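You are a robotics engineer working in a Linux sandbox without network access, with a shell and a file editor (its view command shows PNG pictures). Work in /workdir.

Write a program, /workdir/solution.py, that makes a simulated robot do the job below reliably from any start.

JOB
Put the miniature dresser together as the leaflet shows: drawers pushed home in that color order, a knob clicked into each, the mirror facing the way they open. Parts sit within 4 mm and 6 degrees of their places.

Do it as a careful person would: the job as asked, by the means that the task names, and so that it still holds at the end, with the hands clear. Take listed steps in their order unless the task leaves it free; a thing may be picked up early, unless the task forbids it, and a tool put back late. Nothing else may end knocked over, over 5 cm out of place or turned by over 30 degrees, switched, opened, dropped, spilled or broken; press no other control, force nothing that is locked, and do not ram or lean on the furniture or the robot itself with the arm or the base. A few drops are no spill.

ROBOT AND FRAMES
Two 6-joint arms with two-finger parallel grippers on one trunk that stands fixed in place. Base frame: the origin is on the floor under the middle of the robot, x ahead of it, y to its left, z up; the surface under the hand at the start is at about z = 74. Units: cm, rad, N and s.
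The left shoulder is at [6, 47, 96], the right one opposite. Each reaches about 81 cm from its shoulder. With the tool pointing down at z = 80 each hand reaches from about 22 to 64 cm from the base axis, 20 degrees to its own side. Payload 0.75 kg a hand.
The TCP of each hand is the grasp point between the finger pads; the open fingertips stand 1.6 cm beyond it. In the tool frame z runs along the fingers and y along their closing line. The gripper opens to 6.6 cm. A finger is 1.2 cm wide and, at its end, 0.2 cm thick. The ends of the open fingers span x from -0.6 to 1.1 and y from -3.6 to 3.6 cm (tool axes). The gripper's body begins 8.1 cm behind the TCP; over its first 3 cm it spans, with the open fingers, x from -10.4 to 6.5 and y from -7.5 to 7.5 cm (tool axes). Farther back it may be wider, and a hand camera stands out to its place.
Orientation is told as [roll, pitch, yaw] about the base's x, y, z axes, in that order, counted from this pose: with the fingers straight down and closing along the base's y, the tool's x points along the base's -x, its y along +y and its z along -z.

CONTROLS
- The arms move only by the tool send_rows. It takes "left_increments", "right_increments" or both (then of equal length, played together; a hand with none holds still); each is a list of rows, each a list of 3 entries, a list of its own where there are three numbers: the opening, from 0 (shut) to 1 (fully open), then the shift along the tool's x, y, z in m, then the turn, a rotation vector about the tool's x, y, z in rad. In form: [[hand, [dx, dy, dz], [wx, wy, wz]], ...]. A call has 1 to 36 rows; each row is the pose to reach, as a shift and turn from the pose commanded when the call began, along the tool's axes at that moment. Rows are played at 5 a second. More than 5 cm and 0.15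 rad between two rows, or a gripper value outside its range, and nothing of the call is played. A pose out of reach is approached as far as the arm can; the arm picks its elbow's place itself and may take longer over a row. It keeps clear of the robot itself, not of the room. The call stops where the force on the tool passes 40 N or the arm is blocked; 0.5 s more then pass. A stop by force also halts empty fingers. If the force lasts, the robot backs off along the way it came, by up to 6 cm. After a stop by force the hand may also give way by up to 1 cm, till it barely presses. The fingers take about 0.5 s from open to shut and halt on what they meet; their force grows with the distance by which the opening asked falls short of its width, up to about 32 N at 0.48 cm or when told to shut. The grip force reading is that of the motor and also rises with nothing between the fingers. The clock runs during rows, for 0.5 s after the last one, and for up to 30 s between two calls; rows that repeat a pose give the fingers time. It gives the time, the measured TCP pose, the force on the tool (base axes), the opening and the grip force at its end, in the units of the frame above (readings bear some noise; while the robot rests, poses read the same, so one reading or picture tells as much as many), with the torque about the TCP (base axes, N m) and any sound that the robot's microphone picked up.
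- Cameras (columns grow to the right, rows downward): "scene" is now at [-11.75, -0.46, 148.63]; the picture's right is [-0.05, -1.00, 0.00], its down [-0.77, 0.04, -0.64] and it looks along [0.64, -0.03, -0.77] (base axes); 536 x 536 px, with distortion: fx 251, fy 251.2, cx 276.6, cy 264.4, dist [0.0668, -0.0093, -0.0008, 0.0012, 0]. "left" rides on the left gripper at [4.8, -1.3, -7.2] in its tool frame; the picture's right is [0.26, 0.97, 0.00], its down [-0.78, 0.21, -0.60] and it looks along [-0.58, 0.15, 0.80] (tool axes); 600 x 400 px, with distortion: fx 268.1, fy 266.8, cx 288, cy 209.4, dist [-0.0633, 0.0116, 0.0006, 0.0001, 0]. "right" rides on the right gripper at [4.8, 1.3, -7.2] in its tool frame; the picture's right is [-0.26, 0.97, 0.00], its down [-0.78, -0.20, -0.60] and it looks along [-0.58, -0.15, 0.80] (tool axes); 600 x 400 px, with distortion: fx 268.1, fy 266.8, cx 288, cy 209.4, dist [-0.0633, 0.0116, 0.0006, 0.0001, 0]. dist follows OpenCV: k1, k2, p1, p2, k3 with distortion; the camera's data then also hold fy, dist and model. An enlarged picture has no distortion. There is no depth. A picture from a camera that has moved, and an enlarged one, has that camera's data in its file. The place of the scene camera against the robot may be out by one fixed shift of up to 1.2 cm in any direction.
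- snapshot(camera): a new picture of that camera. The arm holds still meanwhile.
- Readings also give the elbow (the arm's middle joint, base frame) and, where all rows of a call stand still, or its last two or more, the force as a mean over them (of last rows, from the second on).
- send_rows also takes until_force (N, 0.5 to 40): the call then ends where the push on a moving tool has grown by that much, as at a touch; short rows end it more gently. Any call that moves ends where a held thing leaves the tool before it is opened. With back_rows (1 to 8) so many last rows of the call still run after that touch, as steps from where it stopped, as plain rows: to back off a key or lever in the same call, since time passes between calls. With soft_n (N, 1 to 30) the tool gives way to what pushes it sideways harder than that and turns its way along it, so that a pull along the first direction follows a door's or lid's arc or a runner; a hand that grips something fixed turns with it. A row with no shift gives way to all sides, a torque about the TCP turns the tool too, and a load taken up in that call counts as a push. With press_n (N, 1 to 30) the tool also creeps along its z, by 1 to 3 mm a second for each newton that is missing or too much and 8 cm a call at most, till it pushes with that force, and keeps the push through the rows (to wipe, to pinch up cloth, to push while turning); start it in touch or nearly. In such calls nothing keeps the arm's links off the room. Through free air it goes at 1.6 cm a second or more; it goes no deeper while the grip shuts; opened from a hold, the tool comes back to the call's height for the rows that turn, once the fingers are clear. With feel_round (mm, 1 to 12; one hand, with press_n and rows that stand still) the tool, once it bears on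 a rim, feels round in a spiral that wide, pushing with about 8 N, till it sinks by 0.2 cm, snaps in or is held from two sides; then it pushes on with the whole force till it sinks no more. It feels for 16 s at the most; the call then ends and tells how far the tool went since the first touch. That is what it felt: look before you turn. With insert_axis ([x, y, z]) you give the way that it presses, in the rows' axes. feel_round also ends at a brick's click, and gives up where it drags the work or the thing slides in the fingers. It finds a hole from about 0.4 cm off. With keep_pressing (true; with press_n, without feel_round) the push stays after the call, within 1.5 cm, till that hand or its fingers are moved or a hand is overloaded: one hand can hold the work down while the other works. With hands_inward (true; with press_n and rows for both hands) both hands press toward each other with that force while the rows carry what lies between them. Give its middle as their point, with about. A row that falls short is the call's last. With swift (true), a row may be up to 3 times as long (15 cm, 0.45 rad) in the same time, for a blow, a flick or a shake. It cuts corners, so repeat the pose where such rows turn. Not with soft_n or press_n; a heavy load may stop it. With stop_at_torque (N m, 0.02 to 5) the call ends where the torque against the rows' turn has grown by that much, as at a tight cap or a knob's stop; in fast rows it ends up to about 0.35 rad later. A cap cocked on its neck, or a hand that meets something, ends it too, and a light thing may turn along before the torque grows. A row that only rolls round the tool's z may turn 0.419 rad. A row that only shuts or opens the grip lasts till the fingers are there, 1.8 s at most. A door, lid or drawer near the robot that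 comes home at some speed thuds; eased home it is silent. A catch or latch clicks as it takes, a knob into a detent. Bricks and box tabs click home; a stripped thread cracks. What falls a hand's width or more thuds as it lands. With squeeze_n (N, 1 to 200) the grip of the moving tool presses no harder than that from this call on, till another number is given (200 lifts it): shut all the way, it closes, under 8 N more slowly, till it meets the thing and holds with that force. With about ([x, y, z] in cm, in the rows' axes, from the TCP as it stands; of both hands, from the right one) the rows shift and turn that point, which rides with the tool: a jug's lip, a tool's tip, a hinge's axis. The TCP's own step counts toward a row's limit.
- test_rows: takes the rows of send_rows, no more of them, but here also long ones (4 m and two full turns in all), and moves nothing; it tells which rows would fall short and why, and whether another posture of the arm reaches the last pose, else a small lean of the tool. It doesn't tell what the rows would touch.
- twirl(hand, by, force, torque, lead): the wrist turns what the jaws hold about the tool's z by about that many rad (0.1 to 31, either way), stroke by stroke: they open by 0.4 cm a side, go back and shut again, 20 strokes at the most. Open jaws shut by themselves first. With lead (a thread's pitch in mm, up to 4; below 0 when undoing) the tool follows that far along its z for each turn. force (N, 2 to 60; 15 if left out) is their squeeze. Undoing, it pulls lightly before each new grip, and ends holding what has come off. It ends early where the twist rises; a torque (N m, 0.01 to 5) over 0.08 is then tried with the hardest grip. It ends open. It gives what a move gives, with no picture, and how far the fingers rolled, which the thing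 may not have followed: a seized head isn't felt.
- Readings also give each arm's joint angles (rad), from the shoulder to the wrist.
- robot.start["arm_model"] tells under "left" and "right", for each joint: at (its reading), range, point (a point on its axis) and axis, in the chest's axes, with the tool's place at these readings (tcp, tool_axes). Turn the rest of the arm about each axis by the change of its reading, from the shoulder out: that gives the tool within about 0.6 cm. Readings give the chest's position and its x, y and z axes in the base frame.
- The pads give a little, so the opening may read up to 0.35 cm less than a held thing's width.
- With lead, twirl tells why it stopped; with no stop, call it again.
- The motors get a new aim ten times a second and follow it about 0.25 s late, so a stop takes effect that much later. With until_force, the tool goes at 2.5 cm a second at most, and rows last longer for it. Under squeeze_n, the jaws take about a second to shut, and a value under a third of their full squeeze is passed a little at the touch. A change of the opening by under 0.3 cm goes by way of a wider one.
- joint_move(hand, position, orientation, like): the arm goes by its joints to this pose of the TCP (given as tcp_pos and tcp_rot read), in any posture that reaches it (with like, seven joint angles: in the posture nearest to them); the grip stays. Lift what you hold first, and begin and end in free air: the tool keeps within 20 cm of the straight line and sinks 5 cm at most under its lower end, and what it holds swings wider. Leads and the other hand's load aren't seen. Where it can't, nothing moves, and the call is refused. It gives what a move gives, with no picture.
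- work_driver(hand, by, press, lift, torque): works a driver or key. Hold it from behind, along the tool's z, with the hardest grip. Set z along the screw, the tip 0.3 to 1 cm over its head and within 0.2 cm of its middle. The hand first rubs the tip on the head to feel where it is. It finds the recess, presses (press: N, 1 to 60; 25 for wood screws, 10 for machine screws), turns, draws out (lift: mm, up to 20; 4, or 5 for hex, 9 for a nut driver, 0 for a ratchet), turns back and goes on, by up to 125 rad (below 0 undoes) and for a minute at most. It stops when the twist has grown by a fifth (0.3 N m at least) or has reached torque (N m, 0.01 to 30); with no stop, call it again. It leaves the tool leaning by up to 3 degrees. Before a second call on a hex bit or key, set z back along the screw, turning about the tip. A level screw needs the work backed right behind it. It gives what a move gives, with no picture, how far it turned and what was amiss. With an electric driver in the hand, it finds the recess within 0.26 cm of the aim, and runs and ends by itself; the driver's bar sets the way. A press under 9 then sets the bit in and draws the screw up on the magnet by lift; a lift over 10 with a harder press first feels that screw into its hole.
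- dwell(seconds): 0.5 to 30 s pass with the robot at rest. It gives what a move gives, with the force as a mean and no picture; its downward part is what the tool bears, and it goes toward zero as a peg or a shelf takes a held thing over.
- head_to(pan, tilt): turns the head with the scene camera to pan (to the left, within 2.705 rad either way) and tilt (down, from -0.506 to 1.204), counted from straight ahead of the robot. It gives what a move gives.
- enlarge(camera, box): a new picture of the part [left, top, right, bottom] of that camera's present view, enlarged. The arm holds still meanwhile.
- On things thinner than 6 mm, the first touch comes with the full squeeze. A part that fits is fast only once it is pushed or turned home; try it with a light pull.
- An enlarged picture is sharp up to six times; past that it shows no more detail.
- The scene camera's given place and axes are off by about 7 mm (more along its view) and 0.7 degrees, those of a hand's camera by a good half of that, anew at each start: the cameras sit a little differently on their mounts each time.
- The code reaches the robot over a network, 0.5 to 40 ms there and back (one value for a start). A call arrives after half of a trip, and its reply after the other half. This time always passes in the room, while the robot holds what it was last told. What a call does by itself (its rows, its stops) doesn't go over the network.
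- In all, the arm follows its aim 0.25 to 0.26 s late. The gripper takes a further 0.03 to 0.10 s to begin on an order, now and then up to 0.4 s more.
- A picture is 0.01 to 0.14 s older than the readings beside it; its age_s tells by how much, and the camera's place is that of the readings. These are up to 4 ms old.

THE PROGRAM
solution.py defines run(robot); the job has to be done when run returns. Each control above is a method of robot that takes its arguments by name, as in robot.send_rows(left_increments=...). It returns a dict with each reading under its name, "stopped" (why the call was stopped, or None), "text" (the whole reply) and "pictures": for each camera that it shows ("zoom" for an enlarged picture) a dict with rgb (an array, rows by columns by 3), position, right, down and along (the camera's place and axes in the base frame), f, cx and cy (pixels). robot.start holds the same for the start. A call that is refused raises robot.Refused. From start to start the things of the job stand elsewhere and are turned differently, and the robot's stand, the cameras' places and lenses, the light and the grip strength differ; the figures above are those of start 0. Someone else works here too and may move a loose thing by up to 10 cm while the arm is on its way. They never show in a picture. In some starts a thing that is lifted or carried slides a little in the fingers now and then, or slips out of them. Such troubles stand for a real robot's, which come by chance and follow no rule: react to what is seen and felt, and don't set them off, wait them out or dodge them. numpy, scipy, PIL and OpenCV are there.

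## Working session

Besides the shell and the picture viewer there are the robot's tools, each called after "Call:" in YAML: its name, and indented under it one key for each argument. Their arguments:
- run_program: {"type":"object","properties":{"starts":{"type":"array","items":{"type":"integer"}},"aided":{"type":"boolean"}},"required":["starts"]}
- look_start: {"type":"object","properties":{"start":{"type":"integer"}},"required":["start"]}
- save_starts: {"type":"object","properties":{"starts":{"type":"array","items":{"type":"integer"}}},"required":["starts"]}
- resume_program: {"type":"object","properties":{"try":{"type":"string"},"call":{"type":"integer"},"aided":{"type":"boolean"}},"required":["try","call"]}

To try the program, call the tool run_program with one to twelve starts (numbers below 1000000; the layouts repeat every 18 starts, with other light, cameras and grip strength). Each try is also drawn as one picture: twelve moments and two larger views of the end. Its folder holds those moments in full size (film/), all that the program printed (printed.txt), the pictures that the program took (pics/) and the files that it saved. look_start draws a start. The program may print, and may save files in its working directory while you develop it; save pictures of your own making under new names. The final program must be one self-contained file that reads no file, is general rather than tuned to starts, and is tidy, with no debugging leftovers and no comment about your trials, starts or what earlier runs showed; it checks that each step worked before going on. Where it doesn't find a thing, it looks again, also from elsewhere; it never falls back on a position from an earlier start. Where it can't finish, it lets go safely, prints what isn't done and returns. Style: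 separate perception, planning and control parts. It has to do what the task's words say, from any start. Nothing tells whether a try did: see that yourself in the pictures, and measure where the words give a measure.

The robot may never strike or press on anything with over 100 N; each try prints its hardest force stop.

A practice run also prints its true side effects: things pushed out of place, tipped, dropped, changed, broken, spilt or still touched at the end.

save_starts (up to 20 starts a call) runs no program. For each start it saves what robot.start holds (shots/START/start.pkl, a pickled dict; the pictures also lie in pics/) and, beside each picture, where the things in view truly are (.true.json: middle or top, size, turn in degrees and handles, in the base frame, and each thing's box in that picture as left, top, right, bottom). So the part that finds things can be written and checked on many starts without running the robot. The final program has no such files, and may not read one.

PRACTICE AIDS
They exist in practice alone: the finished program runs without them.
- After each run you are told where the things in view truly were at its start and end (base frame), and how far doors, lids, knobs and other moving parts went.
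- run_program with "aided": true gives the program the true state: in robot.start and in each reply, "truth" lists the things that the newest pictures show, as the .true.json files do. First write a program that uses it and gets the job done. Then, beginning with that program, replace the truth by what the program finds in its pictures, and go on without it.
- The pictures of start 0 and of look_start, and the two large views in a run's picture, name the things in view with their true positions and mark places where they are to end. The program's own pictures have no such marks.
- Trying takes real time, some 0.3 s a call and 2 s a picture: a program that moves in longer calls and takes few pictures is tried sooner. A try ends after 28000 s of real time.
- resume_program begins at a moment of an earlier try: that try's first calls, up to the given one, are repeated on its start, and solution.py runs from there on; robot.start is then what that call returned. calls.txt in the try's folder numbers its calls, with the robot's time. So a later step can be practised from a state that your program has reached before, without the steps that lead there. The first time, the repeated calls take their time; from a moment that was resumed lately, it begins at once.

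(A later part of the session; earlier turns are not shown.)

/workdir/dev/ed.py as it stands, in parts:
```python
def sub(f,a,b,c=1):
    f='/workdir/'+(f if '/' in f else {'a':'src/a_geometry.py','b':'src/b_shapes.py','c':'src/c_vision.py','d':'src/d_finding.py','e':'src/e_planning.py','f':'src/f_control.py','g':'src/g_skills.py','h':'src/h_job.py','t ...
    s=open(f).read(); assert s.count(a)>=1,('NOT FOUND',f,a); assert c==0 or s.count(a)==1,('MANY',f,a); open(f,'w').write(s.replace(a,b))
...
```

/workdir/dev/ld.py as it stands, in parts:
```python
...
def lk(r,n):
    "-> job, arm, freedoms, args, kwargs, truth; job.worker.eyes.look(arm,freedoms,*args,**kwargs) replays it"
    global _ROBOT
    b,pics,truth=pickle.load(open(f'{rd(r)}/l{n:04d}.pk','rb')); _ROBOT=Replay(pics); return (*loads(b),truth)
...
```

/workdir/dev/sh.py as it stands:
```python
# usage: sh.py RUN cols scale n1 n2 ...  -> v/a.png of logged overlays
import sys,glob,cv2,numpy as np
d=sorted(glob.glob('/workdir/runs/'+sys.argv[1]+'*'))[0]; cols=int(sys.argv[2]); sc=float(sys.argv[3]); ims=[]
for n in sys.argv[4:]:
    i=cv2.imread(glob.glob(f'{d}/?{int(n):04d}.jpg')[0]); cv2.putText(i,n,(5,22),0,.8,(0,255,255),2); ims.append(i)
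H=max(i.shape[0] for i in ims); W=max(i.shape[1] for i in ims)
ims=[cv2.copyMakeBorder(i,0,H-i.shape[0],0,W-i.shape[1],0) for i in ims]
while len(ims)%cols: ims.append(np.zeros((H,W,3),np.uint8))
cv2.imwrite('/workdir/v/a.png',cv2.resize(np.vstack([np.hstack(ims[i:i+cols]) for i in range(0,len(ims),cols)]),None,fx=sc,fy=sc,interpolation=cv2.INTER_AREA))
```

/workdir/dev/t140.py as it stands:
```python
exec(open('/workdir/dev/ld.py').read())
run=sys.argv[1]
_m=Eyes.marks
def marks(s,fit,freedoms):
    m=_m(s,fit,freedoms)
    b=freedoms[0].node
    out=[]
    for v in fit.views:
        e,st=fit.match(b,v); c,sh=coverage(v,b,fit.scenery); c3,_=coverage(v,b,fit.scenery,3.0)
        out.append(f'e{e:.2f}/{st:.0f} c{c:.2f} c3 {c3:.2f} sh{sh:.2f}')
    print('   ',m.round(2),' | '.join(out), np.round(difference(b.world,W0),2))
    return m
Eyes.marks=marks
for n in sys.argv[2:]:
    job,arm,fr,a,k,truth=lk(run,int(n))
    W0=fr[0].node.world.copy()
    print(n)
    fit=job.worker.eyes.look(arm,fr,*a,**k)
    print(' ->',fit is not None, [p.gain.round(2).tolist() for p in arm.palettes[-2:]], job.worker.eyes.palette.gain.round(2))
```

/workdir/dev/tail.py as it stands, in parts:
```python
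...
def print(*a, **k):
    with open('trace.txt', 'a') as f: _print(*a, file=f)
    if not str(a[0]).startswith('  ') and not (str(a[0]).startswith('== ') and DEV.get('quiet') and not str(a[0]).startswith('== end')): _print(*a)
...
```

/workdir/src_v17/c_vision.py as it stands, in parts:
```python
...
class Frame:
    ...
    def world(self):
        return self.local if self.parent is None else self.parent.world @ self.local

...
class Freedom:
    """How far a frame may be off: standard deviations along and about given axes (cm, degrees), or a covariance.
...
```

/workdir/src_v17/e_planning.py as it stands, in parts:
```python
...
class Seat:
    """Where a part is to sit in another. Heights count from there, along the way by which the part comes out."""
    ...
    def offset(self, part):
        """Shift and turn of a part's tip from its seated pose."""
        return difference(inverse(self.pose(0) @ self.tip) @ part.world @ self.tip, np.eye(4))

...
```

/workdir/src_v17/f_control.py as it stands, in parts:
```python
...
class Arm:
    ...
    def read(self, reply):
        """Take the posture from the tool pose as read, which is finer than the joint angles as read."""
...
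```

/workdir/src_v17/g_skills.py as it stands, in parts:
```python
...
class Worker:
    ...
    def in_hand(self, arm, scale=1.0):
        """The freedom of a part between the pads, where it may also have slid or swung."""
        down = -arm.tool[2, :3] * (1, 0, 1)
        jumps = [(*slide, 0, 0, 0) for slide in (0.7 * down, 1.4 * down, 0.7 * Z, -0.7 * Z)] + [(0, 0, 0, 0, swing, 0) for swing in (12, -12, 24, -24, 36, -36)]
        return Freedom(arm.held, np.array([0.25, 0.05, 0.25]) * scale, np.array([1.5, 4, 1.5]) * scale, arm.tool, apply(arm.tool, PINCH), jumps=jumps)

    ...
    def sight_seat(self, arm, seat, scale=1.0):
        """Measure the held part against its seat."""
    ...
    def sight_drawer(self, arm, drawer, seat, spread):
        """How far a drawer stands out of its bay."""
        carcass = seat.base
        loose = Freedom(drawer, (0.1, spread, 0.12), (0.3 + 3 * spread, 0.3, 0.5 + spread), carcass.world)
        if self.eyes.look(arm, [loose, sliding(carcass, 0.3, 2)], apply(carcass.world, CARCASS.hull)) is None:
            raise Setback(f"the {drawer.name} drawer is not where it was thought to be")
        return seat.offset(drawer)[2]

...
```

```bash
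cd /workdir && sed -n 200,435p src/d_finding.py
```

```text
                yield nest

    def plausible(self, part):
        """A factor for a fitted pose: lower where it overlaps another thing or is askew, higher in a hole or slot."""
        others, world = [body for body in self.scenery if body.shape.pieces[0].material != ROBOT], part.world
        for _, nest in nests(part.shape, others):
            if nest[2, :3] @ world[2, :3] > 0.9 and norm(nest[:3, 3] - world[:3, 3]) < 0.2 + 0.06 * part.shape.radius:
                return 1.1
        depth = Obstacles(others).distance(apply(world, np.vstack([part.shape.hull, part.shape.centre]))).min()
        return (1.0 if depth > -0.3 else 0.8) * (0.92 if leans(part) else 1.0)

    def refine(self, bodies, freedoms):
        """Fit a part, given with its riders, from where it is; the quality and the pose that this gives."""
        part, view = bodies[0], self.view
        reach = int(np.clip(view.size_of(part) / 7, 4, 18))
        fit = Fit([view], bodies, freedoms, self.scenery + bodies).run((reach, max(4, reach // 2)))
        scores = [score for body in bodies if (score := quality(fit, body)) is not None]
        result = np.mean(scores or 0.0) * self.plausible(part), part.world
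        fit.set(0 * fit.values)
        return result

    def refine_askew(self, bodies):
        """The same for a part that may lean on something. Its distance follows from its lowest corner being on the bench."""
        part = bodies[0]
        part.put(self.refine(bodies, [Freedom(part, (0.6, 0.6, 0.4), (6, 6, 5))])[1])
        sight = part.middle - self.view.camera.world[:3, 3]
        part.put(shift(*(sight * (TABLE - apply(part.world, part.shape.hull)[:, 2].min()) / sight[2])) @ part.world)
        return self.refine(bodies, [Freedom(part, (0.2, 0.2, 0.03), 0.5)])

    def best(self, part, poses, riders=(), fits=6, extra=(), askew=False):
        """Sweep the view from each pose, fit the likeliest ones, leave the part at the best and give its quality."""
        view, bodies, trials, results = self.view, [part, *riders], [], [(0.0, part.world)]
        for candidate in poses:
            part.put(candidate)
            size = view.size_of(part)
            outlines = [o for o in (Outline(view, body, self.scenery + bodies, 70) for body in bodies) if len(o.edge) > 3]
            for score, step in sweep(outlines, 0.6 * size + 4, int(np.clip(size / 20, 1, 4)), 2) if outlines else ():
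                pixel = view.project(part.middle)[0] + step
                trials.append((score, shift(*(view.on_level(pixel, part.middle[2])[0] - part.middle)) @ candidate))
        for _, candidate in sorted(trials, key=lambda trial: -trial[0])[:fits]:
            part.put(candidate)
            results.append(self.refine(bodies, [sliding(part, 0.12 * part.shape.radius, 9), *extra]))
        results.sort(key=lambda result: -result[0])
        if askew and self.FAINT - 0.15 < results[0][0] < self.SURE:
            for _, candidate in results[:3]:
                part.put(candidate)
                results.append(self.refine_askew(bodies))
        score, world = max(results, key=lambda result: result[0])
        part.put(world)
        return score

    def confirm(self, part):
        """The quality of the best pose, about where the part is now, in an enlarged view."""
        closer = Search(self.closer(part.middle + 4 * np.vstack([np.eye(3), -np.eye(3)])), self.scenery)
        return closer.best(part, [part.world, *closer.poses(part.shape, closer.view.project(part.middle)[0], part.shape.stances)])

    def find(self, part, riders=(), unusual=False):
        """Put the part where the view shows it best; the quality of that, or 0 if it is not to be seen."""
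        shape, best = part.shape, (0.0, part.world)
        stances = shape.stances if unusual else shape.stances[:shape.usual]
        slots = [nest for base, nest in nests(shape, self.scenery) if base.shape is RACK]
        for poses in itertools.chain([slots], (self.poses(shape, seed, stances) for seed in self.seeds(shape, 4))):
            score = self.best(part, poses, riders, 5 + len(stances), askew=unusual and shape.radius > 3)
            if shape.radius < 3 and self.FAINT < score < self.SURE + 0.12:
                score = self.confirm(part)
            best = max(best, (score, part.world), key=lambda entry: entry[0])
            if score > self.SURE:
                break
        part.put(best[1])
        return best[0]


CLUTTER_HEIGHT = 7.5
HOME = 0.25  # a part that is nearer to its seat than this counts as seated


class Scene:
    """What is known of the things on the bench. Only the things listed in `known` have a place."""

    CELLS = np.stack(np.meshgrid(np.arange(12.5, 68), np.arange(-59.5, 60), indexing="ij"), -1)

    def __init__(self):
        self.bench, self.sill, self.rack, self.holder, self.carcass, self.top, self.mirror = (
            Frame(shift(16, 0, TABLE), None, shape) for shape in (WORKTOP, SILL, RACK, HOLDER, CARCASS, TOP, MIRROR))
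        self.shelves = [Frame(np.eye(4), None, SHELF) for _ in GROOVES]
        self.drawers = [Frame(np.eye(4), None, shape) for shape in DRAWERS]
        self.knobs = [Frame(np.eye(4), None, KNOB) for _ in DRAWERS]
        self.parts = [*self.drawers, self.carcass, self.top, self.holder, *self.shelves, self.mirror, *self.knobs]
        self.bays = dict(zip(self.shelves + self.drawers, SHELF_SEATS + DRAWER_SEATS))
        self.known = [self.bench]
        self.bare, self.cluttered = np.zeros((2, *self.CELLS.shape[:2]), bool)
        self.clutter = []

    def loose(self):
        """The known things that neither a hand nor the carcass holds."""
        return [part for part in self.parts if part in self.known and part.parent is None]

    def solids(self):
        """All that a hand has to keep off."""
        return self.known + self.clutter + [Frame(LEAFLETS_ON_SILL, self.sill, LEAFLETS)] * (self.sill in self.known)

    def family(self, part):
        return [body for body in self.known if body.under(part)]

    def anchors(self):
        return [body for body in self.known if body not in (self.bench, self.sill)]

    def forget(self, part):
        """The part is not where it was thought to be. What was fitted into it is kept with it."""
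        part.attach(None)
        self.known = [body for body in self.known if not body.under(part)]

    def remember(self, part):
        self.known += [body for body in self.parts if body.under(part) and body not in self.known]

    def find_rack(self, view, robot):
        """The rack with the shelves and the mirror in it; it also gives a first measure of the camera's place."""
        riders = [self.mirror, *self.shelves]
        for rider, slot in zip(riders, NESTS[RACK, MIRROR] + NESTS[RACK, SHELF]):
            rider.parent, rider.local = self.rack, slot
        search = Search(view, self.known + robot)
        for yaws, seed in itertools.product(((0,), range(0, 360, 15)), list(search.seeds(RACK, 5))):
            poses = [resting(RACK, Z, math.radians(yaw), view.on_level(seed, TABLE + 3)[0]) for yaw in yaws]
            if search.best(self.rack, poses, riders, 4, [Freedom(view.camera, 1, 0.7)]) > Search.FAIR:
                self.known += [self.rack, *riders, self.sill]
                self.adjust(view, robot, (14, 7))
                return True
        return False

    def adjust(self, view, robot, reaches=()):
        """Fit the scene camera's place and all resting things together."""
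        bodies = self.anchors()
        freedoms = [Freedom(view.camera, 1, 0.7)] + [sliding(body, 1, 2) for body in bodies if body.parent is None]
        Fit([view], bodies, freedoms, self.known + robot).run(reaches).polish()
        self.bench.put(shift(self.rack.middle[0] - EDGE_BEFORE_RACK, 0, TABLE))
        self.sill.put(shift(self.rack.middle[0] + SILL_BEHIND_RACK, self.rack.middle[1], TABLE))

    def check(self, view, robot):
        """Follow the loose parts that have shifted a little, and forget those that the view shows to be gone."""
        for part in self.loose():
            scenery, bodies = self.known + robot, self.family(part)
            if coverage(view, part, [body for body in scenery if not body.under(part)])[1] < 0.3:
                continue
            fit = Fit([view], bodies, [sliding(part, 0.3, 2, 0.03)], scenery).solve()
            score = quality(fit, *bodies)
            if score is None or score < Search.FAIR - 0.1:
                fit.set(0 * fit.values)
                if score is not None:
                    self.forget(part)

    def home(self, part):
        """Whether a shelf or a drawer is all the way in the carcass."""
        return part.under(self.carcass) and self.bays[part][1, 3] - part.local[1, 3] < HOME

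    def protrusion(self, part, view, scenery):
        """How far a shelf or a drawer stands out of the carcass, or 0 if the view hardly shows it."""
        bay, best = self.bays[part], (0.0, 0.0)
        for height in (0.1, 0.6, 1.2, 1.9, 2.6, 3.3):
            part.local = bay @ shift(y=-height)
            freedom = Freedom(part, (0.05, 0.25, 0.02), (0.1, 0.1, 0.7), self.carcass.world)
            edges, strokes = Fit([view], self.family(part), [freedom], scenery).solve().match()
            best = max(best, (edges - 0.06 * height, bay[1, 3] - part.local[1, 3]))
            if strokes < 6 or edges > 0.85:
                break
        return best[1] * (strokes >= 6)

    def check_front(self, view, robot):
        """Note the shelves and drawers that have slid out of the standing carcass, from the top down.

        Under a drawer, a shelf's upper edge is easily taken for its lower one. There a small slide is
        judged by the drawer, which rides along with its shelf.
        """
        carcass, scenery = self.carcass, self.known + robot
        Fit([view], [body for body in (carcass, self.top) if body.under(carcass)], [sliding(carcass, 0.2, 1)], scenery).solve()
        riders, heights = dict(zip(reversed(self.shelves), self.drawers)), {}
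        for part in sorted(filter(self.home, self.bays), key=lambda part: -part.local[2, 3]):
            height = heights[part] = self.protrusion(part, view, scenery)
            if height < 0.9 and part in riders and riders[part].under(carcass):
                height = min(0.9, heights.get(riders[part], 0.0))
            part.local = self.bays[part] @ shift(y=-height * (height > HOME))

    def missing(self):
        return [part for part in self.parts if part not in self.known and part.parent is None]

    def search(self, view, robot, closer, unusual=False):
        """Look for the missing parts; those in front first, as they hide the others."""
        for needed in (Search.SURE, Search.FAIR):
            hopeless = set()
            for part in self.missing():
                if part.shape not in hopeless and (needed == Search.SURE or part.shape.radius > 3):
                    before, riders = part.world, [body for body in self.parts if body is not part and body.under(part)]
                    if Search(view, self.known + robot, closer).find(part, riders, unusual) > needed:
                        self.remember(part)
                    else:
                        part.put(before)
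                        hopeless.add(part.shape)

    def open_spots(self):
        """Points just over the bench where a small part could lie."""
        spots = np.insert(self.CELLS[::2, ::2].reshape(-1, 2), 2, TABLE + 1.2, 1)
        across = self.CELLS[0, self.bare.mean(0) > 0.2, 1]
        spots = spots[(spots[:, 0] > self.bench.world[0, 3]) & (spots[:, 1] > across.min()) & (spots[:, 1] < across.max())]
        return spots[Obstacles([body for body in self.solids() if body is not self.bench]).distance(spots) > 0.9]

    def in_sight(self, eye, spots):
        return cast(eye, unit(spots - eye), self.known)[0] > np.linalg.norm(spots - eye, axis=1)

    def map_bench(self, view, robot):
        """Note where the bench is bare or bears a part that can be taken away, and where other things lie on it."""
        points, grid = np.insert(self.CELLS, 2, TABLE, -1), self.bare.shape
        pixels, eye = view.project(points)[0], view.camera.world[:3, 3]
        open_bench = (cast(eye, unit(points - eye).reshape(-1, 3), self.known + robot)[2] == BENCH).reshape(grid)
        shown = cv2.erode((open_bench & view.inside(pixels)).astype(np.uint8), np.ones((3, 3))).astype(bool)
        colours = view.sample(pixels)
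        wooden = view.palette.likeness(colours, BENCH, 2.5) > 0.4
        logs, bright = np.log(colours + 8), (colours * view.palette.gain / Palette.BENCH_RGB).mean(-1) > 0.55
        counted = (shown & wooden & bright).astype(np.float32)[..., None]
        miss = logs - cv2.blur(logs * counted, (15, 15)) / (cv2.blur(counted, (15, 15))[..., None] + 1e-6)
        plain = wooden & (np.abs(miss[..., 0] - miss[..., 2]) < 0.13) & (np.abs(miss.mean(-1)) < 0.2)
        covered = Obstacles([part for part in self.loose() if part is not self.holder]).distance(points + 0.5 * Z) < 2.5
        self.bare |= (shown & wooden) | covered
        front, right = ((self.bare.mean(axis) > 0.3).argmax() + 3 for axis in (1, 0))
        on_bench = (self.CELLS >= self.CELLS[front, right]).all(-1) & (points[..., 0] < self.sill.world[0, 3] - 2)
        self.cluttered = np.where(shown, ~plain & on_bench, self.cluttered) & ~covered
        self.clutter = []
        patches = cv2.morphologyEx(self.cluttered.astype(np.uint8), cv2.MORPH_CLOSE, np.ones((3, 3), np.uint8))
        for column, row, columns, rows, area in cv2.connectedComponentsWithStats(patches)[2][1:]:
            if area > max(5, rows * columns / 5) and min(rows, columns) > 2:
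                patch = block((0, rows), (0, columns), (0, min(CLUTTER_HEIGHT, max(rows, columns))), UNKNOWN)
                self.clutter.append(Frame(shift(*self.CELLS[row, column] - 0.5, TABLE), None, Shape("clutter", [patch])))

    def room_at(self, points):
        """How far these points are, in plan, from anything that is not known to be bare bench."""
        room = cv2.distanceTransform(np.pad(self.bare & (Obstacles(self.clutter).distance(np.insert(self.CELLS, 2, TABLE, -1)) > 0), 1).astype(np.uint8), cv2.DIST_L2, 5) - 0.5
        cells = np.clip(np.rint(points[..., :2] - self.CELLS[0, 0]).astype(int) + 1, 0, np.array(room.shape) - 1)
        return room[cells[..., 0], cells[..., 1]]
```

```bash
cd /workdir && grep -n "class Freedom" -A48 src/c_vision.py; grep -n "class Seat" -A75 src/e_planning.py; sed -n 260,268p runs/034_start101/calls.txt | cut -c1-300; sed -n 336,346p runs/034_start101/calls.txt | cut -c1-300
```

```text
56:class Freedom:
57-    """How far a frame may be off: standard deviations along and about given axes (cm, degrees), or a covariance.
58-
59-    The jumps are larger steps, in the same terms, that the frame may have made all at once.
60-    """
61-
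62-    def __init__(self, node, shifts=0.0, turns=0.0, axes=None, pivot=None, covariance=None, jumps=()):
63-        self.node, self.prior, self.jumps = node, node.local.copy(), jumps
64-        axes = np.eye(3) if axes is None else axes[:3, :3]
65-        self.basis = inverse(node.world) @ pose(axes, node.middle if pivot is None else pivot)
66-        if covariance is None:
67-            self.root = np.diag(np.r_[np.broadcast_to(shifts, 3), np.radians(np.broadcast_to(turns, 3))])
68-        else:
69-            self.root = np.linalg.cholesky(covariance)
70-        self.value = np.zeros(6)
71-
72-    def stepped(self, step):
73-        return trued(self.prior @ self.basis @ pose(turn(step[3:]), step[:3]) @ inverse(self.basis))
74-
75-    def widened(self, factor, jump=None):
76-        """A wider freedom, about the same pose or about where a jump leads."""
77-        wider = copy.copy(self)
78-        wider.root = factor * self.root
79-        if jump is not None:
80-            wider.prior = self.stepped(np.r_[jump[:3], np.radians(jump[3:])])
81-        wider.set(np.zeros(6))
82-        return wider
83-
84-    def set(self, value):
85-        self.value = value
86-        self.node.local = self.stepped(self.root @ value)
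87-
88-    def motion(self, points):
89-        """How points riding on the frame move with each of the six values: (n, 6, 3)."""
90-        here = self.node.world @ self.basis
91-        axes = (here[:3, :3] @ turn(-self.root[3:] @ self.value)).T
92-        out = np.empty((len(points), 6, 3))
93-        out[:, :3] = axes
94-        out[:, 3:] = np.cross(axes[None], (points - here[:3, 3])[:, None])
95-        return self.root.T @ out
96-
97-
98-class View:
99-    """A picture without distortion, and the camera frame that it was taken from."""
100-
101-    def __init__(self, picture, camera, palette=None):
102-        self.camera, self.palette = camera, palette
103-        self.f, self.centre = float(picture["f"]), np.array([picture["cx"], picture["cy"]], float) - 0.5
104-        rgb = np.asarray(picture["rgb"])
268:class Seat:
269-    """Where a part is to sit in another. Heights count from there, along the way by which the part comes out."""
270-
271-    # Per shape: the direction out, the heights of the first touch and of letting go, and how far in it is surely inside.
272-    KINDS = {SHELF: (-Y, BACK - FRONT, 0, 0.25), TOP: (Z, 0.77, 0, 0.39), KNOB: (Z, PEG, 0, 0.39), MIRROR: (Z, TAB, 0, 0.6),
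273-             **dict.fromkeys(DRAWERS, (-Y, BACK - FRONT + OVERHANG, 5.6, 1.5))}
274-    AIMS = ((0, 0), (0, 0), (0, 0.12), (0, -0.12), (0.12, 0), (-0.12, 0))
275-
276-    def __init__(self, base, local, shape, twin=np.eye(4)):
277-        self.frame, self.shape, self.base = Frame(local @ twin, base), shape, base
278-        while self.base.parent is not None:
279-            self.base = self.base.parent
280-        out, self.depth, self.release, sure = self.KINDS[shape]
281-        self.depth = SLOT_DEPTH if base.shape is RACK else self.depth
282-        out = np.rint(out @ twin[:3, :3])
283-        self.tip, self.inside = frame(out, X, out * (shape.hull @ out).min()), self.depth - sure
284-        self.allowance, self.shortfall = np.zeros(3), 0.0
285-
286-    @property
287-    def out(self):
288-        return (self.frame.world @ self.tip)[:3, 2]
289-
290-    def place(self, barred_arms=()):
291-        return Place(self.pose(self.release), self.depth + 2.0 - self.release, out=self.out, barred_arms=barred_arms)
292-
293-    def pose(self, height, x=0.0, y=0.0, yaw=0.0, tilt=0.0):
294-        """The part's pose with its tip this high over the seat; x runs along the part's width.
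295-
296-        A drawer enters the middle of its bay and then sinks onto the shelf.
297-        """
298-        y += np.interp(height, (4.5, 7.5), (0, DRAWER_PLAY / 2)) * (self.shape in DRAWERS)
299-        return self.frame.world @ self.tip @ shift(x, y, height) @ spin(Z, yaw) @ spin(Y, tilt) @ inverse(self.tip)
300-
301-    def offset(self, part):
302-        """Shift and turn of a part's tip from its seated pose."""
303-        return difference(inverse(self.pose(0) @ self.tip) @ part.world @ self.tip, np.eye(4))
304-
305-    def way_in(self, attempt):
306-        """The offsets at which the part is measured and at which it is aimed, and the stages that then lead it inside.
307-
308-        A stage has its offsets, and the point along the part's width that has to be inside after it. A shelf goes
309-        in corner by corner, the first from within the carcass, and a wiggle makes each find its groove. The other
310-        parts go round in small circles; those with round pegs first try it straight.
311-        """
312-        depth, (x, y) = self.depth, self.AIMS[attempt]
313-        if self.shape is SHELF:
314-            tilt, corner, shares = 0.07, SHELF.high[0], np.linspace(0, 1, 33)
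315-            wiggle = np.sin(8 * np.pi * shares) * np.interp(shares, (0, 0.4, 0.8, 1), (0.2, 0.4, 0.4, 0.2)) * (1.3 if attempt else 1) / corner
316-            first = [(depth + h, x - 0.6, y, yaw, tilt) for h, yaw in zip(np.linspace(0.6, -0.12, 8), wiggle)]
317-            first += [(depth - 0.12, x - 0.45 + 0.75 * done, y, yaw, tilt) for done, yaw in zip(shares, wiggle)]
318-            second = [(depth - 0.25 - 0.7 * done, x + 0.1 + 0.2 * done, y - corner * yaw, yaw, tilt) for done, yaw in zip(shares, wiggle / 2)]
319-            return (depth + 1.3, x - 0.6, y, 0, tilt), (depth + 0.7, x - 0.6, y, 0, tilt), [(first, corner), (second, -corner)]
320-        turns = np.linspace(0, 3, 25)
321-        circle = np.exp(2j * np.pi * turns)
322-        if self.shape in DRAWERS:
323-            way = [(8.6 - 0.3 * done, x + spot.real, y + 0.7 * spot.imag) for done, spot in zip(turns, np.minimum(0.1 + 0.1 * turns, 0.28) * circle)]
324-            return (depth + 0.45, x, y), (depth - 0.5, x, y), [([(8.9, x, y), *way, (7.65,), (7.6,)], 0)]
325-        way = [(depth - 0.15 - 0.08 * done, x + spot.real, y + spot.imag) for done, spot in zip(turns, np.minimum(0.1 * turns, 0.2) * circle)]
326-        way = way if attempt or self.shape is MIRROR else way[:1]
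327-        way = [(depth, x, y), *way, *((h, x, y) for h in np.linspace(depth - 0.4, self.inside - 0.35, 3))]
328-        return (depth + 0.75, x, y), (depth + 0.15, x, y), [(way, 0)]
329-
330-
331-class Move:
332-    """One pick and place. The grip refers to the part's pose `start`, and to the place's pose turned by `twin`."""
333-
334-    def __init__(self, arm, grip, start, place, twin, last):
335-        self.arm, self.grip, self.start, self.place, self.twin, self.last = arm, grip, start, place, twin, last
336-        self.end = place.world @ twin
337-
338-
339-class MovePlanner:
340-    """Chooses arm and grip for bringing a part to one of some places, by way of other places if need be."""
341-
342-    REGRIP = 4.0
343-
260 423.9 s send_rows
261 424.6 s send_rows
262 425.9 s send_rows
263 434.8 s send_rows
264 434.8 s snapshot
265 434.8 s enlarge
266 449.6 s send_rows
267 450.3 s joint_move
268 451.1 s joint_move
336 649.5 s snapshot
337 649.6 s enlarge
338 661.9 s send_rows
339 663.2 s send_rows
340 668.3 s send_rows
341 673.1 s send_rows
342 673.1 s snapshot
343 673.2 s enlarge
344 676.4 s joint_move
345 677.3 s send_rows
346 678.1 s joint_move
```

```bash
cd /workdir && python dev/sh.py 034_start101 1 1.4 343 367 2>&1 | tail -3
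```

```text
(no output)
```

View /workdir/v/a.png

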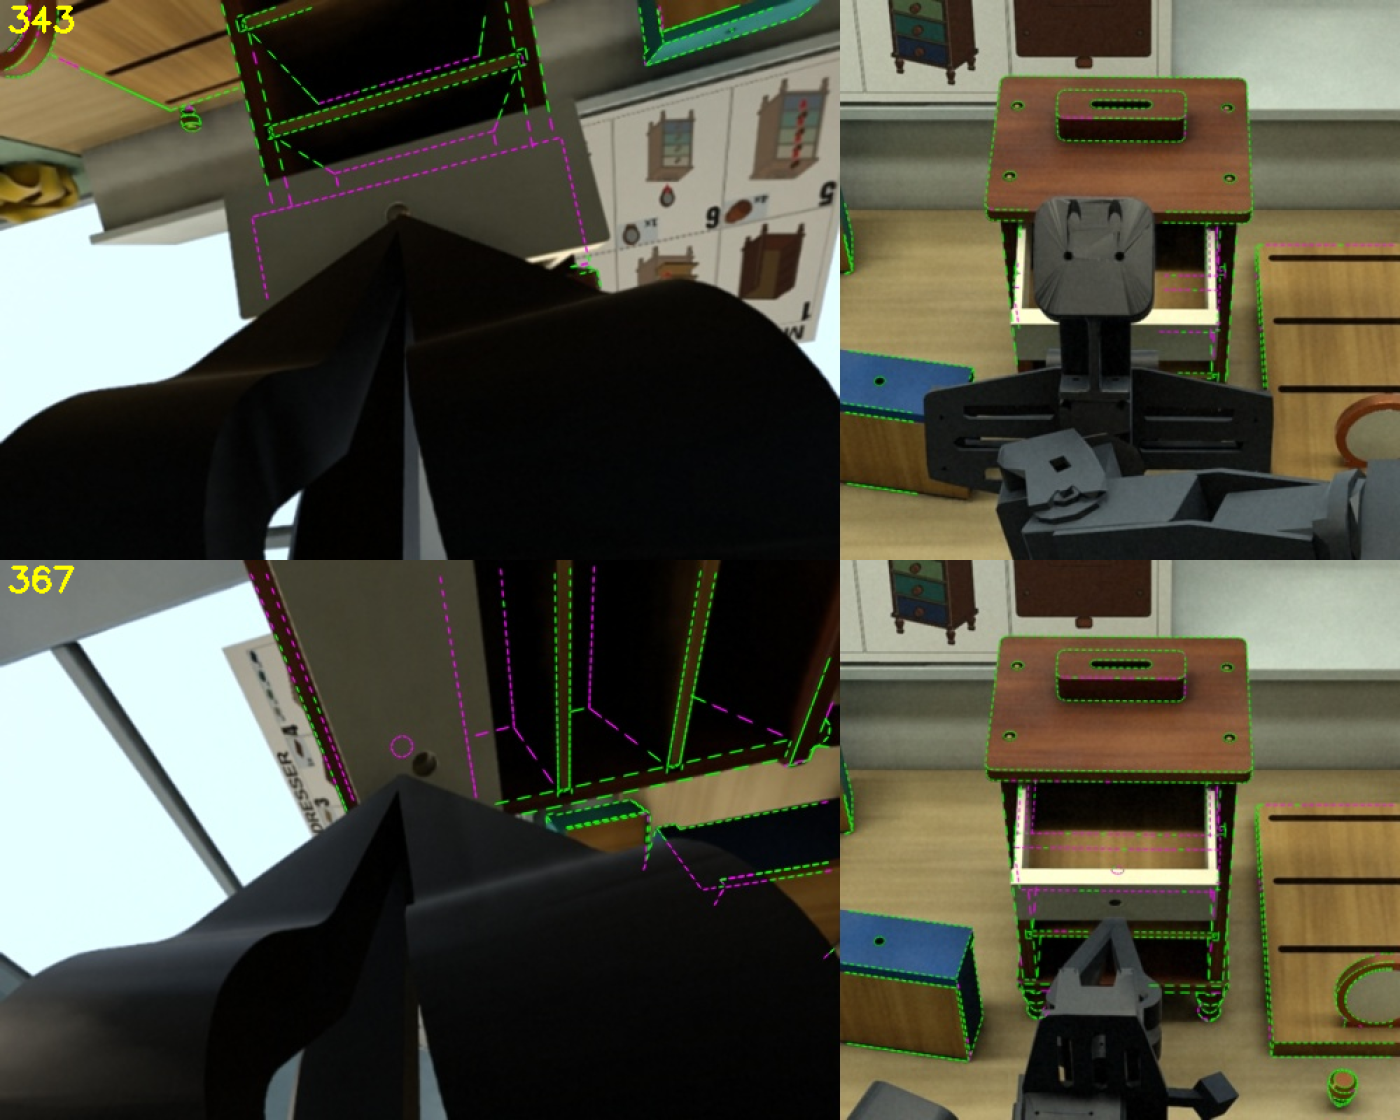

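```bash
cd /workdir && cat dev/ed.py && cat > /tmp/e1.py <<'EOF'
exec(open('/workdir/dev/ed.py').read())
sub('g','''[(0, 0, 0, 0, swing, 0) for swing in (12, -12, 24, -24, 36, -36)]
''','''[(0, 0, 0, 0, way * swing, 0) for swing in range(12, 61, 12) for way in (1, -1)]
''')
sub('g','''        jumps = [(*slide, 0, 0, 0) for slide in (0.7 * down, 1.4 * down, 0.7 * Z, -0.7 * Z)] + [(0, 0''','''        jumps = [(*slide, 0, 0, 0) for slide in (0.7 * down, 1.4 * down, 0.7 * Z, -0.7 * Z)]
        jumps += [(0, 0''')
sub('g','''        carcass = seat.base
        loose = Freedom(drawer, (0.1, spread, 0.12), (0.3 + 3 * spread, 0.3, 0.5 + spread), carcass.world)
''','''        carcass, height = seat.base, seat.offset(drawer)[2]
        jumps = [(0, -step, -0.15 * step * (height > 3), 0, 0, 0) for step in (1.1, 2.2, 3.3, -1.1, -2.2, -3.3) if height + step > -0.5]
        loose = Freedom(drawer, (0.1, spread, 0.12), (0.3 + 3 * spread, 0.3, 0.5 + spread), carcass.world, jumps=jumps)
''')
EOF
python /tmp/e1.py && cat > dev/t141.py <<'EOF'
exec(open('/workdir/dev/t140.py').read().split('for n in sys.argv')[0])
for n in sys.argv[2:]:
    job,arm,fr,a,k,truth=lk(run,int(n)); w=job.worker
    W0=fr[0].node.world.copy(); print(n)
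    d=fr[0].node
    seat=Seat(job.scene.carcass,job.scene.bays[d],d.shape)
    try:
        if arm.held: print(w.sight_seat(arm,seat).round(2))
        else: print(seat.offset(d)[2],w.sight_drawer(arm,d,seat,0.5), seat.offset(d).round(2))
    except Setback as e: print(e)
EOF
OMP_NUM_THREADS=1 python dev/t141.py 034_start101 265 279 293 343 355 367
```

```text
def sub(f,a,b,c=1):
    f='/workdir/'+(f if '/' in f else {'a':'src/a_geometry.py','b':'src/b_shapes.py','c':'src/c_vision.py','d':'src/d_finding.py','e':'src/e_planning.py','f':'src/f_control.py','g':'src/g_skills.py','h':'src/h_job.py','t':'dev/tail.py'}[f])
    s=open(f).read(); assert s.count(a)>=1,('NOT FOUND',f,a); assert c==0 or s.count(a)==1,('MANY',f,a); open(f,'w').write(s.replace(a,b))
def cut(f,a,b,new):
    "replace from the start of a up to (not including) b"
    f='/workdir/'+(f if '/' in f else {'a':'src/a_geometry.py','b':'src/b_shapes.py','c':'src/c_vision.py','d':'src/d_finding.py','e':'src/e_planning.py','f':'src/f_control.py','g':'src/g_skills.py','h':'src/h_job.py','t':'dev/tail.py'}[f])
    s=open(f).read(); assert s.count(a)==1,('A',s.count(a),a); i=s.index(a); j=s.index(b,i+1) if b else len(s); open(f,'w').write(s[:i]+new+s[j:])
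265
    [ 0.36 -0.96  1.83] e0.43/91 c0.63 c3 0.92 sh0.97 | e0.22/132 c0.47 c3 0.72 sh0.79 [ 0.07  0.07  0.14 -0.03  0.05 -0.02]
    [ 0.23 -0.97  1.83] e0.37/97 c0.62 c3 0.91 sh1.00 | e0.27/155 c0.51 c3 0.77 sh0.78 [ 0.3   0.65  0.14 -0.03  0.05 -0.08]
    [ 0.38 -0.95  1.81] e0.44/94 c0.62 c3 0.91 sh0.99 | e0.23/164 c0.46 c3 0.72 sh0.78 [ 0.2   0.32  0.1  -0.05  0.07 -0.06]
    [ 0.33 -0.91  1.83] e0.40/97 c0.63 c3 0.93 sh0.99 | e0.27/161 c0.50 c3 0.78 sh0.77 [ 0.12  0.52  0.07 -0.05  0.06 -0.05]
    [ 0.28 -0.89  1.8 ] e0.46/83 c0.63 c3 0.91 sh0.93 | e0.27/161 c0.46 c3 0.72 sh0.80 [ 0.15 -0.33  0.14 -0.03  0.09 -0.06]
    [ 0.62 -0.54  1.66] e0.46/101 c0.62 c3 0.92 sh0.99 | e0.38/142 c0.51 c3 0.77 sh0.74 [-0.6   0.79  0.12 -0.03  0.06 -0.04]
    [ 0.13 -1.02  1.81] e0.40/87 c0.62 c3 0.91 sh0.94 | e0.25/170 c0.43 c3 0.69 sh0.82 [ 0.28  0.31  0.07 -0.05  0.03 -0.23]
    [ 0.85 -0.4   1.79] e0.58/125 c0.62 c3 0.93 sh0.98 | e0.25/118 c0.49 c3 0.75 sh0.77 [-0.23 -0.29  0.18 -0.03  0.01  0.17]
    [ 0.16 -0.84  1.79] e0.49/117 c0.58 c3 0.86 sh0.94 | e0.25/176 c0.38 c3 0.68 sh0.83 [-0.01  0.77  0.07 -0.05  0.02 -0.42]
    [ 0.87 -0.33  1.75] e0.57/134 c0.66 c3 0.94 sh1.00 | e0.28/128 c0.56 c3 0.82 sh0.75 [-0.04 -0.76  0.18 -0.04  0.03  0.42]
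    [-0.39 -1.33  1.75] e0.27/120 c0.59 c3 0.84 sh0.99 | e0.22/172 c0.31 c3 0.62 sh0.88 [ 0.84  1.19  0.01 -0.05  0.01 -0.62]
    [ 0.53 -0.12  1.78] e0.46/164 c0.68 c3 0.99 sh1.00 | e0.52/123 c0.70 c3 0.94 sh0.71 [ 0.41 -1.34  0.18 -0.01 -0.01  0.78]
    [-0.57 -1.43  1.78] e0.25/121 c0.57 c3 0.81 sh0.91 | e0.20/181 c0.30 c3 0.61 sh0.89 [ 0.8   1.71  0.01 -0.05  0.01 -0.84]
    [1.49 0.83 1.76] e0.76/189 c0.71 c3 0.99 sh0.99 | e0.89/134 c0.75 c3 0.98 sh0.67 [-0.   -0.87  0.05 -0.01 -0.03  0.79]
    [-0.49 -1.19  1.84] e0.36/160 c0.60 c3 0.84 sh0.80 | e0.22/181 c0.27 c3 0.61 sh0.91 [ 1.33  2.14 -0.08 -0.08 -0.05 -1.07]
    [ 0.55 -0.54  1.77] e0.43/168 c0.67 c3 0.97 sh1.00 | e0.34/142 c0.63 c3 0.88 sh0.69 [ 0.5  -2.07  0.15  0.02  0.    0.98]
    [ 0.25 -0.92  1.82] e0.39/98 c0.62 c3 0.92 sh1.00 | e0.27/151 c0.51 c3 0.77 sh0.78 [ 0.29  0.62  0.14 -0.03  0.05 -0.07]
[-5.41  0.2  14.43  0.03  0.79  0.01]
279
    [ 0.38 -0.95  1.86] e0.41/92 c0.54 c3 0.92 sh0.97 | e0.25/152 c0.48 c3 0.73 sh0.77 [-0.09  0.25  0.05 -0.05  0.03 -0.04]
    [ 0.57 -0.68  1.87] e0.50/96 c0.53 c3 0.91 sh0.99 | e0.28/152 c0.50 c3 0.75 sh0.75 [-0.16  0.4   0.07 -0.05  0.04 -0.03]
    [ 0.57 -0.67  1.87] e0.50/97 c0.53 c3 0.91 sh0.99 | e0.28/151 c0.50 c3 0.75 sh0.75 [-0.17  0.41  0.07 -0.05  0.04 -0.03]
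    [ 0.56 -0.73  1.87] e0.50/96 c0.53 c3 0.91 sh0.99 | e0.26/151 c0.49 c3 0.75 sh0.76 [-0.16  0.41  0.08 -0.05  0.04 -0.03]
    [ 0.25 -1.    1.85] e0.37/87 c0.53 c3 0.91 sh0.97 | e0.25/119 c0.49 c3 0.76 sh0.81 [ 0.5  -0.51  0.11 -0.05  0.05  0.04]
    [ 0.5  -0.75  1.86] e0.46/99 c0.53 c3 0.92 sh0.99 | e0.28/158 c0.49 c3 0.76 sh0.76 [-0.18  0.76  0.06 -0.05  0.05 -0.07]
    [ 0.25 -0.91  1.84] e0.43/84 c0.53 c3 0.91 sh0.87 | e0.29/168 c0.42 c3 0.70 sh0.82 [-0.13 -0.36  0.12 -0.05  0.02 -0.15]
    [ 0.89 -0.65  1.8 ] e0.53/88 c0.53 c3 0.92 sh0.97 | e0.25/117 c0.45 c3 0.72 sh0.76 [-0.33 -0.33  0.12 -0.05  0.06  0.13]
    [ 0.07 -0.92  1.83] e0.45/122 c0.49 c3 0.86 sh0.99 | e0.25/173 c0.37 c3 0.65 sh0.83 [ 0.06  1.14  0.03 -0.05  0.   -0.44]
    [ 0.87 -0.38  1.8 ] e0.55/136 c0.55 c3 0.95 sh1.00 | e0.27/126 c0.52 c3 0.80 sh0.75 [-0.1  -0.78  0.13 -0.05  0.03  0.42]
    [-0.41 -1.42  1.8 ] e0.25/111 c0.48 c3 0.81 sh0.96 | e0.20/171 c0.30 c3 0.60 sh0.86 [ 0.29  1.18  0.   -0.05  0.01 -0.64]
    [ 0.45 -0.03  1.82] e0.45/174 c0.57 c3 0.98 sh0.99 | e0.61/122 c0.67 c3 0.93 sh0.72 [ 0.49 -1.51  0.14  0.   -0.04  0.79]
    [-0.58 -1.34  1.8 ] e0.30/132 c0.49 c3 0.81 sh0.88 | e0.21/182 c0.27 c3 0.58 sh0.90 [ 0.88  1.51 -0.01 -0.05 -0.01 -0.87]
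    [1.59 0.73 1.76] e0.78/189 c0.62 c3 1.00 sh0.99 | e0.88/138 c0.72 c3 0.96 sh0.68 [-0.04 -0.88 -0.01 -0.   -0.06  0.79]
    [-0.6  -1.26  1.89] e0.33/158 c0.50 c3 0.84 sh0.80 | e0.21/180 c0.25 c3 0.58 sh0.90 [ 1.18  2.09 -0.1  -0.07 -0.04 -1.07]
    [ 0.6  -0.5   1.79] e0.44/166 c0.58 c3 0.96 sh1.00 | e0.34/142 c0.66 c3 0.90 sh0.69 [ 0.44 -2.09  0.13  0.03 -0.01  0.98]
    [ 0.44 -0.87  1.86] e0.42/92 c0.54 c3 0.92 sh0.97 | e0.28/152 c0.48 c3 0.74 sh0.77 [-0.15  0.24  0.09 -0.05  0.03 -0.03]
[-5.41  0.64 14.32  0.06  0.79 -0.  ]
293
    [ 0.37 -0.75  1.83] e0.46/126 c0.63 c3 0.93 sh0.97 | e0.24/123 c0.47 c3 0.74 sh0.77 [ 0.06  0.02  0.03 -0.03  0.03  0.  ]
    [ 0.34 -0.87  1.86] e0.40/99 c0.63 c3 0.92 sh1.00 | e0.28/155 c0.49 c3 0.75 sh0.77 [ 0.16  0.68  0.04 -0.05  0.06 -0.08]
    [ 0.67 -0.63  1.84] e0.51/97 c0.63 c3 0.93 sh0.97 | e0.26/116 c0.47 c3 0.75 sh0.76 [-0.2   0.23  0.12 -0.05  0.04  0.03]
    [ 0.65 -0.65  1.84] e0.51/96 c0.63 c3 0.93 sh0.97 | e0.26/118 c0.47 c3 0.74 sh0.76 [-0.2   0.22  0.13 -0.05  0.04  0.03]
    [ 0.44 -0.93  1.84] e0.46/82 c0.64 c3 0.92 sh0.91 | e0.23/128 c0.44 c3 0.71 sh0.80 [ 0.2  -0.52  0.13 -0.05  0.06 -0.02]
    [ 0.62 -0.48  1.86] e0.55/133 c0.62 c3 0.92 sh0.99 | e0.29/160 c0.48 c3 0.76 sh0.76 [-0.21  0.74  0.08 -0.05  0.02 -0.09]
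    [ 0.21 -0.91  1.82] e0.41/83 c0.61 c3 0.90 sh0.86 | e0.31/173 c0.41 c3 0.69 sh0.82 [ 0.   -0.4   0.12 -0.05  0.05 -0.18]
    [ 0.96 -0.65  1.79] e0.56/88 c0.63 c3 0.93 sh0.95 | e0.23/118 c0.44 c3 0.72 sh0.76 [-0.45 -0.31  0.13 -0.05  0.03  0.13]
    [ 0.05 -0.91  1.8 ] e0.45/121 c0.60 c3 0.87 sh0.96 | e0.25/172 c0.35 c3 0.66 sh0.84 [ 0.32  0.94  0.04 -0.05  0.01 -0.43]
    [ 0.94 -0.61  1.77] e0.53/92 c0.66 c3 0.94 sh0.99 | e0.26/131 c0.50 c3 0.78 sh0.76 [-0.22 -0.73  0.15 -0.05  0.04  0.35]
    [-0.46 -1.39  1.78] e0.24/123 c0.55 c3 0.82 sh0.99 | e0.22/172 c0.34 c3 0.63 sh0.86 [ 0.2   1.26  0.01 -0.05  0.02 -0.61]
    [0.68 0.05 1.79] e0.52/179 c0.69 c3 0.99 sh0.98 | e0.58/128 c0.67 c3 0.94 sh0.72 [ 0.43 -1.35  0.04 -0.01 -0.05  0.78]
    [-0.44 -1.27  1.79] e0.34/138 c0.55 c3 0.81 sh0.88 | e0.20/182 c0.28 c3 0.60 sh0.89 [ 0.69  1.72 -0.04 -0.05 -0.01 -0.84]
    [0.85 0.09 1.76] e0.54/185 c0.71 c3 0.99 sh1.00 | e0.77/143 c0.72 c3 0.96 sh0.68 [ 0.01 -0.97  0.07  0.02 -0.04  0.8 ]
    [-0.52 -1.23  1.86] e0.35/157 c0.58 c3 0.84 sh0.76 | e0.21/182 c0.27 c3 0.60 sh0.92 [ 1.38  2.01 -0.08 -0.07 -0.05 -1.1 ]
    [ 0.6  -0.53  1.8 ] e0.44/169 c0.67 c3 0.95 sh1.00 | e0.33/143 c0.64 c3 0.90 sh0.69 [ 0.49 -2.13  0.16  0.03 -0.01  0.98]
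    [ 0.36 -0.9   1.84] e0.40/98 c0.63 c3 0.93 sh0.99 | e0.27/151 c0.48 c3 0.75 sh0.78 [ 0.17  0.67  0.06 -0.05  0.03 -0.09]
[-5.44  0.62 14.47  0.05  0.81 -0.02]
343
    [ 0.42 -1.56  0.85] e0.06/49 c0.47 c3 1.00 sh0.60 | e0.53/51 c0.55 c3 0.67 sh0.19 [0.19 0.09 0.08 0.   0.01 0.01]
    [ 0.47 -1.41  0.93] e0.08/47 c0.49 c3 1.00 sh0.54 | e0.61/47 c0.49 c3 0.64 sh0.19 [ 0.37  0.1   0.35 -0.    0.07  0.01]
    [1.92 0.72 1.42] e0.88/73 c0.43 c3 0.99 sh0.73 | e0.93/66 c0.83 c3 0.99 sh0.24 [-1.64  0.07 -0.67 -0.   -0.08  0.01]
    [1.92 0.72 1.41] e0.88/73 c0.43 c3 0.99 sh0.73 | e0.93/66 c0.83 c3 0.99 sh0.24 [-1.64  0.07 -0.67 -0.   -0.08  0.01]
    [1.91 0.76 1.42] e0.88/72 c0.43 c3 0.99 sh0.73 | e0.97/67 c0.83 c3 0.99 sh0.24 [-1.64  0.07 -0.67 -0.   -0.08  0.01]
    [ 0.45 -1.49  0.89] e0.06/47 c0.47 c3 1.00 sh0.58 | e0.59/50 c0.55 c3 0.66 sh0.19 [0.47 0.1  0.13 0.   0.02 0.  ]
    [ 0.17 -1.73  0.99] e0.08/38 c0.50 c3 1.00 sh0.43 | e0.48/24 c0.43 c3 0.56 sh0.12 [2.75 0.   0.45 0.   0.03 0.02]
    [ 0.21 -1.79  1.04] e0.11/36 c0.50 c3 1.00 sh0.43 | e0.48/26 c0.32 c3 0.53 sh0.10 [ 3.39 -0.05  0.39  0.   -0.01  0.  ]
    [ 0.43 -1.53  0.89] e0.06/47 c0.47 c3 1.00 sh0.58 | e0.57/49 c0.55 c3 0.66 sh0.19 [ 0.47  0.1   0.11 -0.    0.02  0.  ]
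4.615967244192458 6.3622682229876 [-0.14  0.66  6.36  0.21  0.01 -0.  ]
355
    [ 0.45 -0.67  0.75] e0.12/53 c0.37 c3 0.96 sh0.62 | e0.58/107 c0.48 c3 0.64 sh0.61 [ 0.42  0.1  -0.09 -0.   -0.05  0.  ]
    [ 0.81 -0.44  0.83] e0.36/49 c0.37 c3 0.94 sh0.64 | e0.58/90 c0.33 c3 0.53 sh0.65 [0.29 0.09 0.53 0.   0.13 0.01]
    [1.68 1.22 1.44] e0.83/66 c0.34 c3 0.96 sh0.61 | e0.94/124 c0.85 c3 0.98 sh0.79 [-1.72  0.1  -0.61 -0.   -0.07  0.01]
4.6159672441924755 6.364510162975819 [-0.13  0.64  6.36  0.21  0.01  0.  ]
367
    [ 1.23 -0.15  1.  ] e0.47/45 c0.72 c3 1.00 sh0.68 | e0.58/107 c0.48 c3 0.64 sh0.61 [ 0.38  0.1  -0.03 -0.   -0.04  0.01]
    [ 1.26 -0.12  1.02] e0.47/45 c0.72 c3 1.00 sh0.68 | e0.60/108 c0.49 c3 0.64 sh0.61 [ 0.35  0.1  -0.01 -0.   -0.05  0.01]
    [1.87 1.64 1.66] e0.98/46 c0.74 c3 1.00 sh0.57 | e0.94/129 c0.86 c3 0.99 sh0.80 [-1.74  0.1  -0.58 -0.   -0.07  0.01]
4.615967244192468 6.384195417455311 [-0.13  0.68  6.38  0.21  0.01  0.  ]
```

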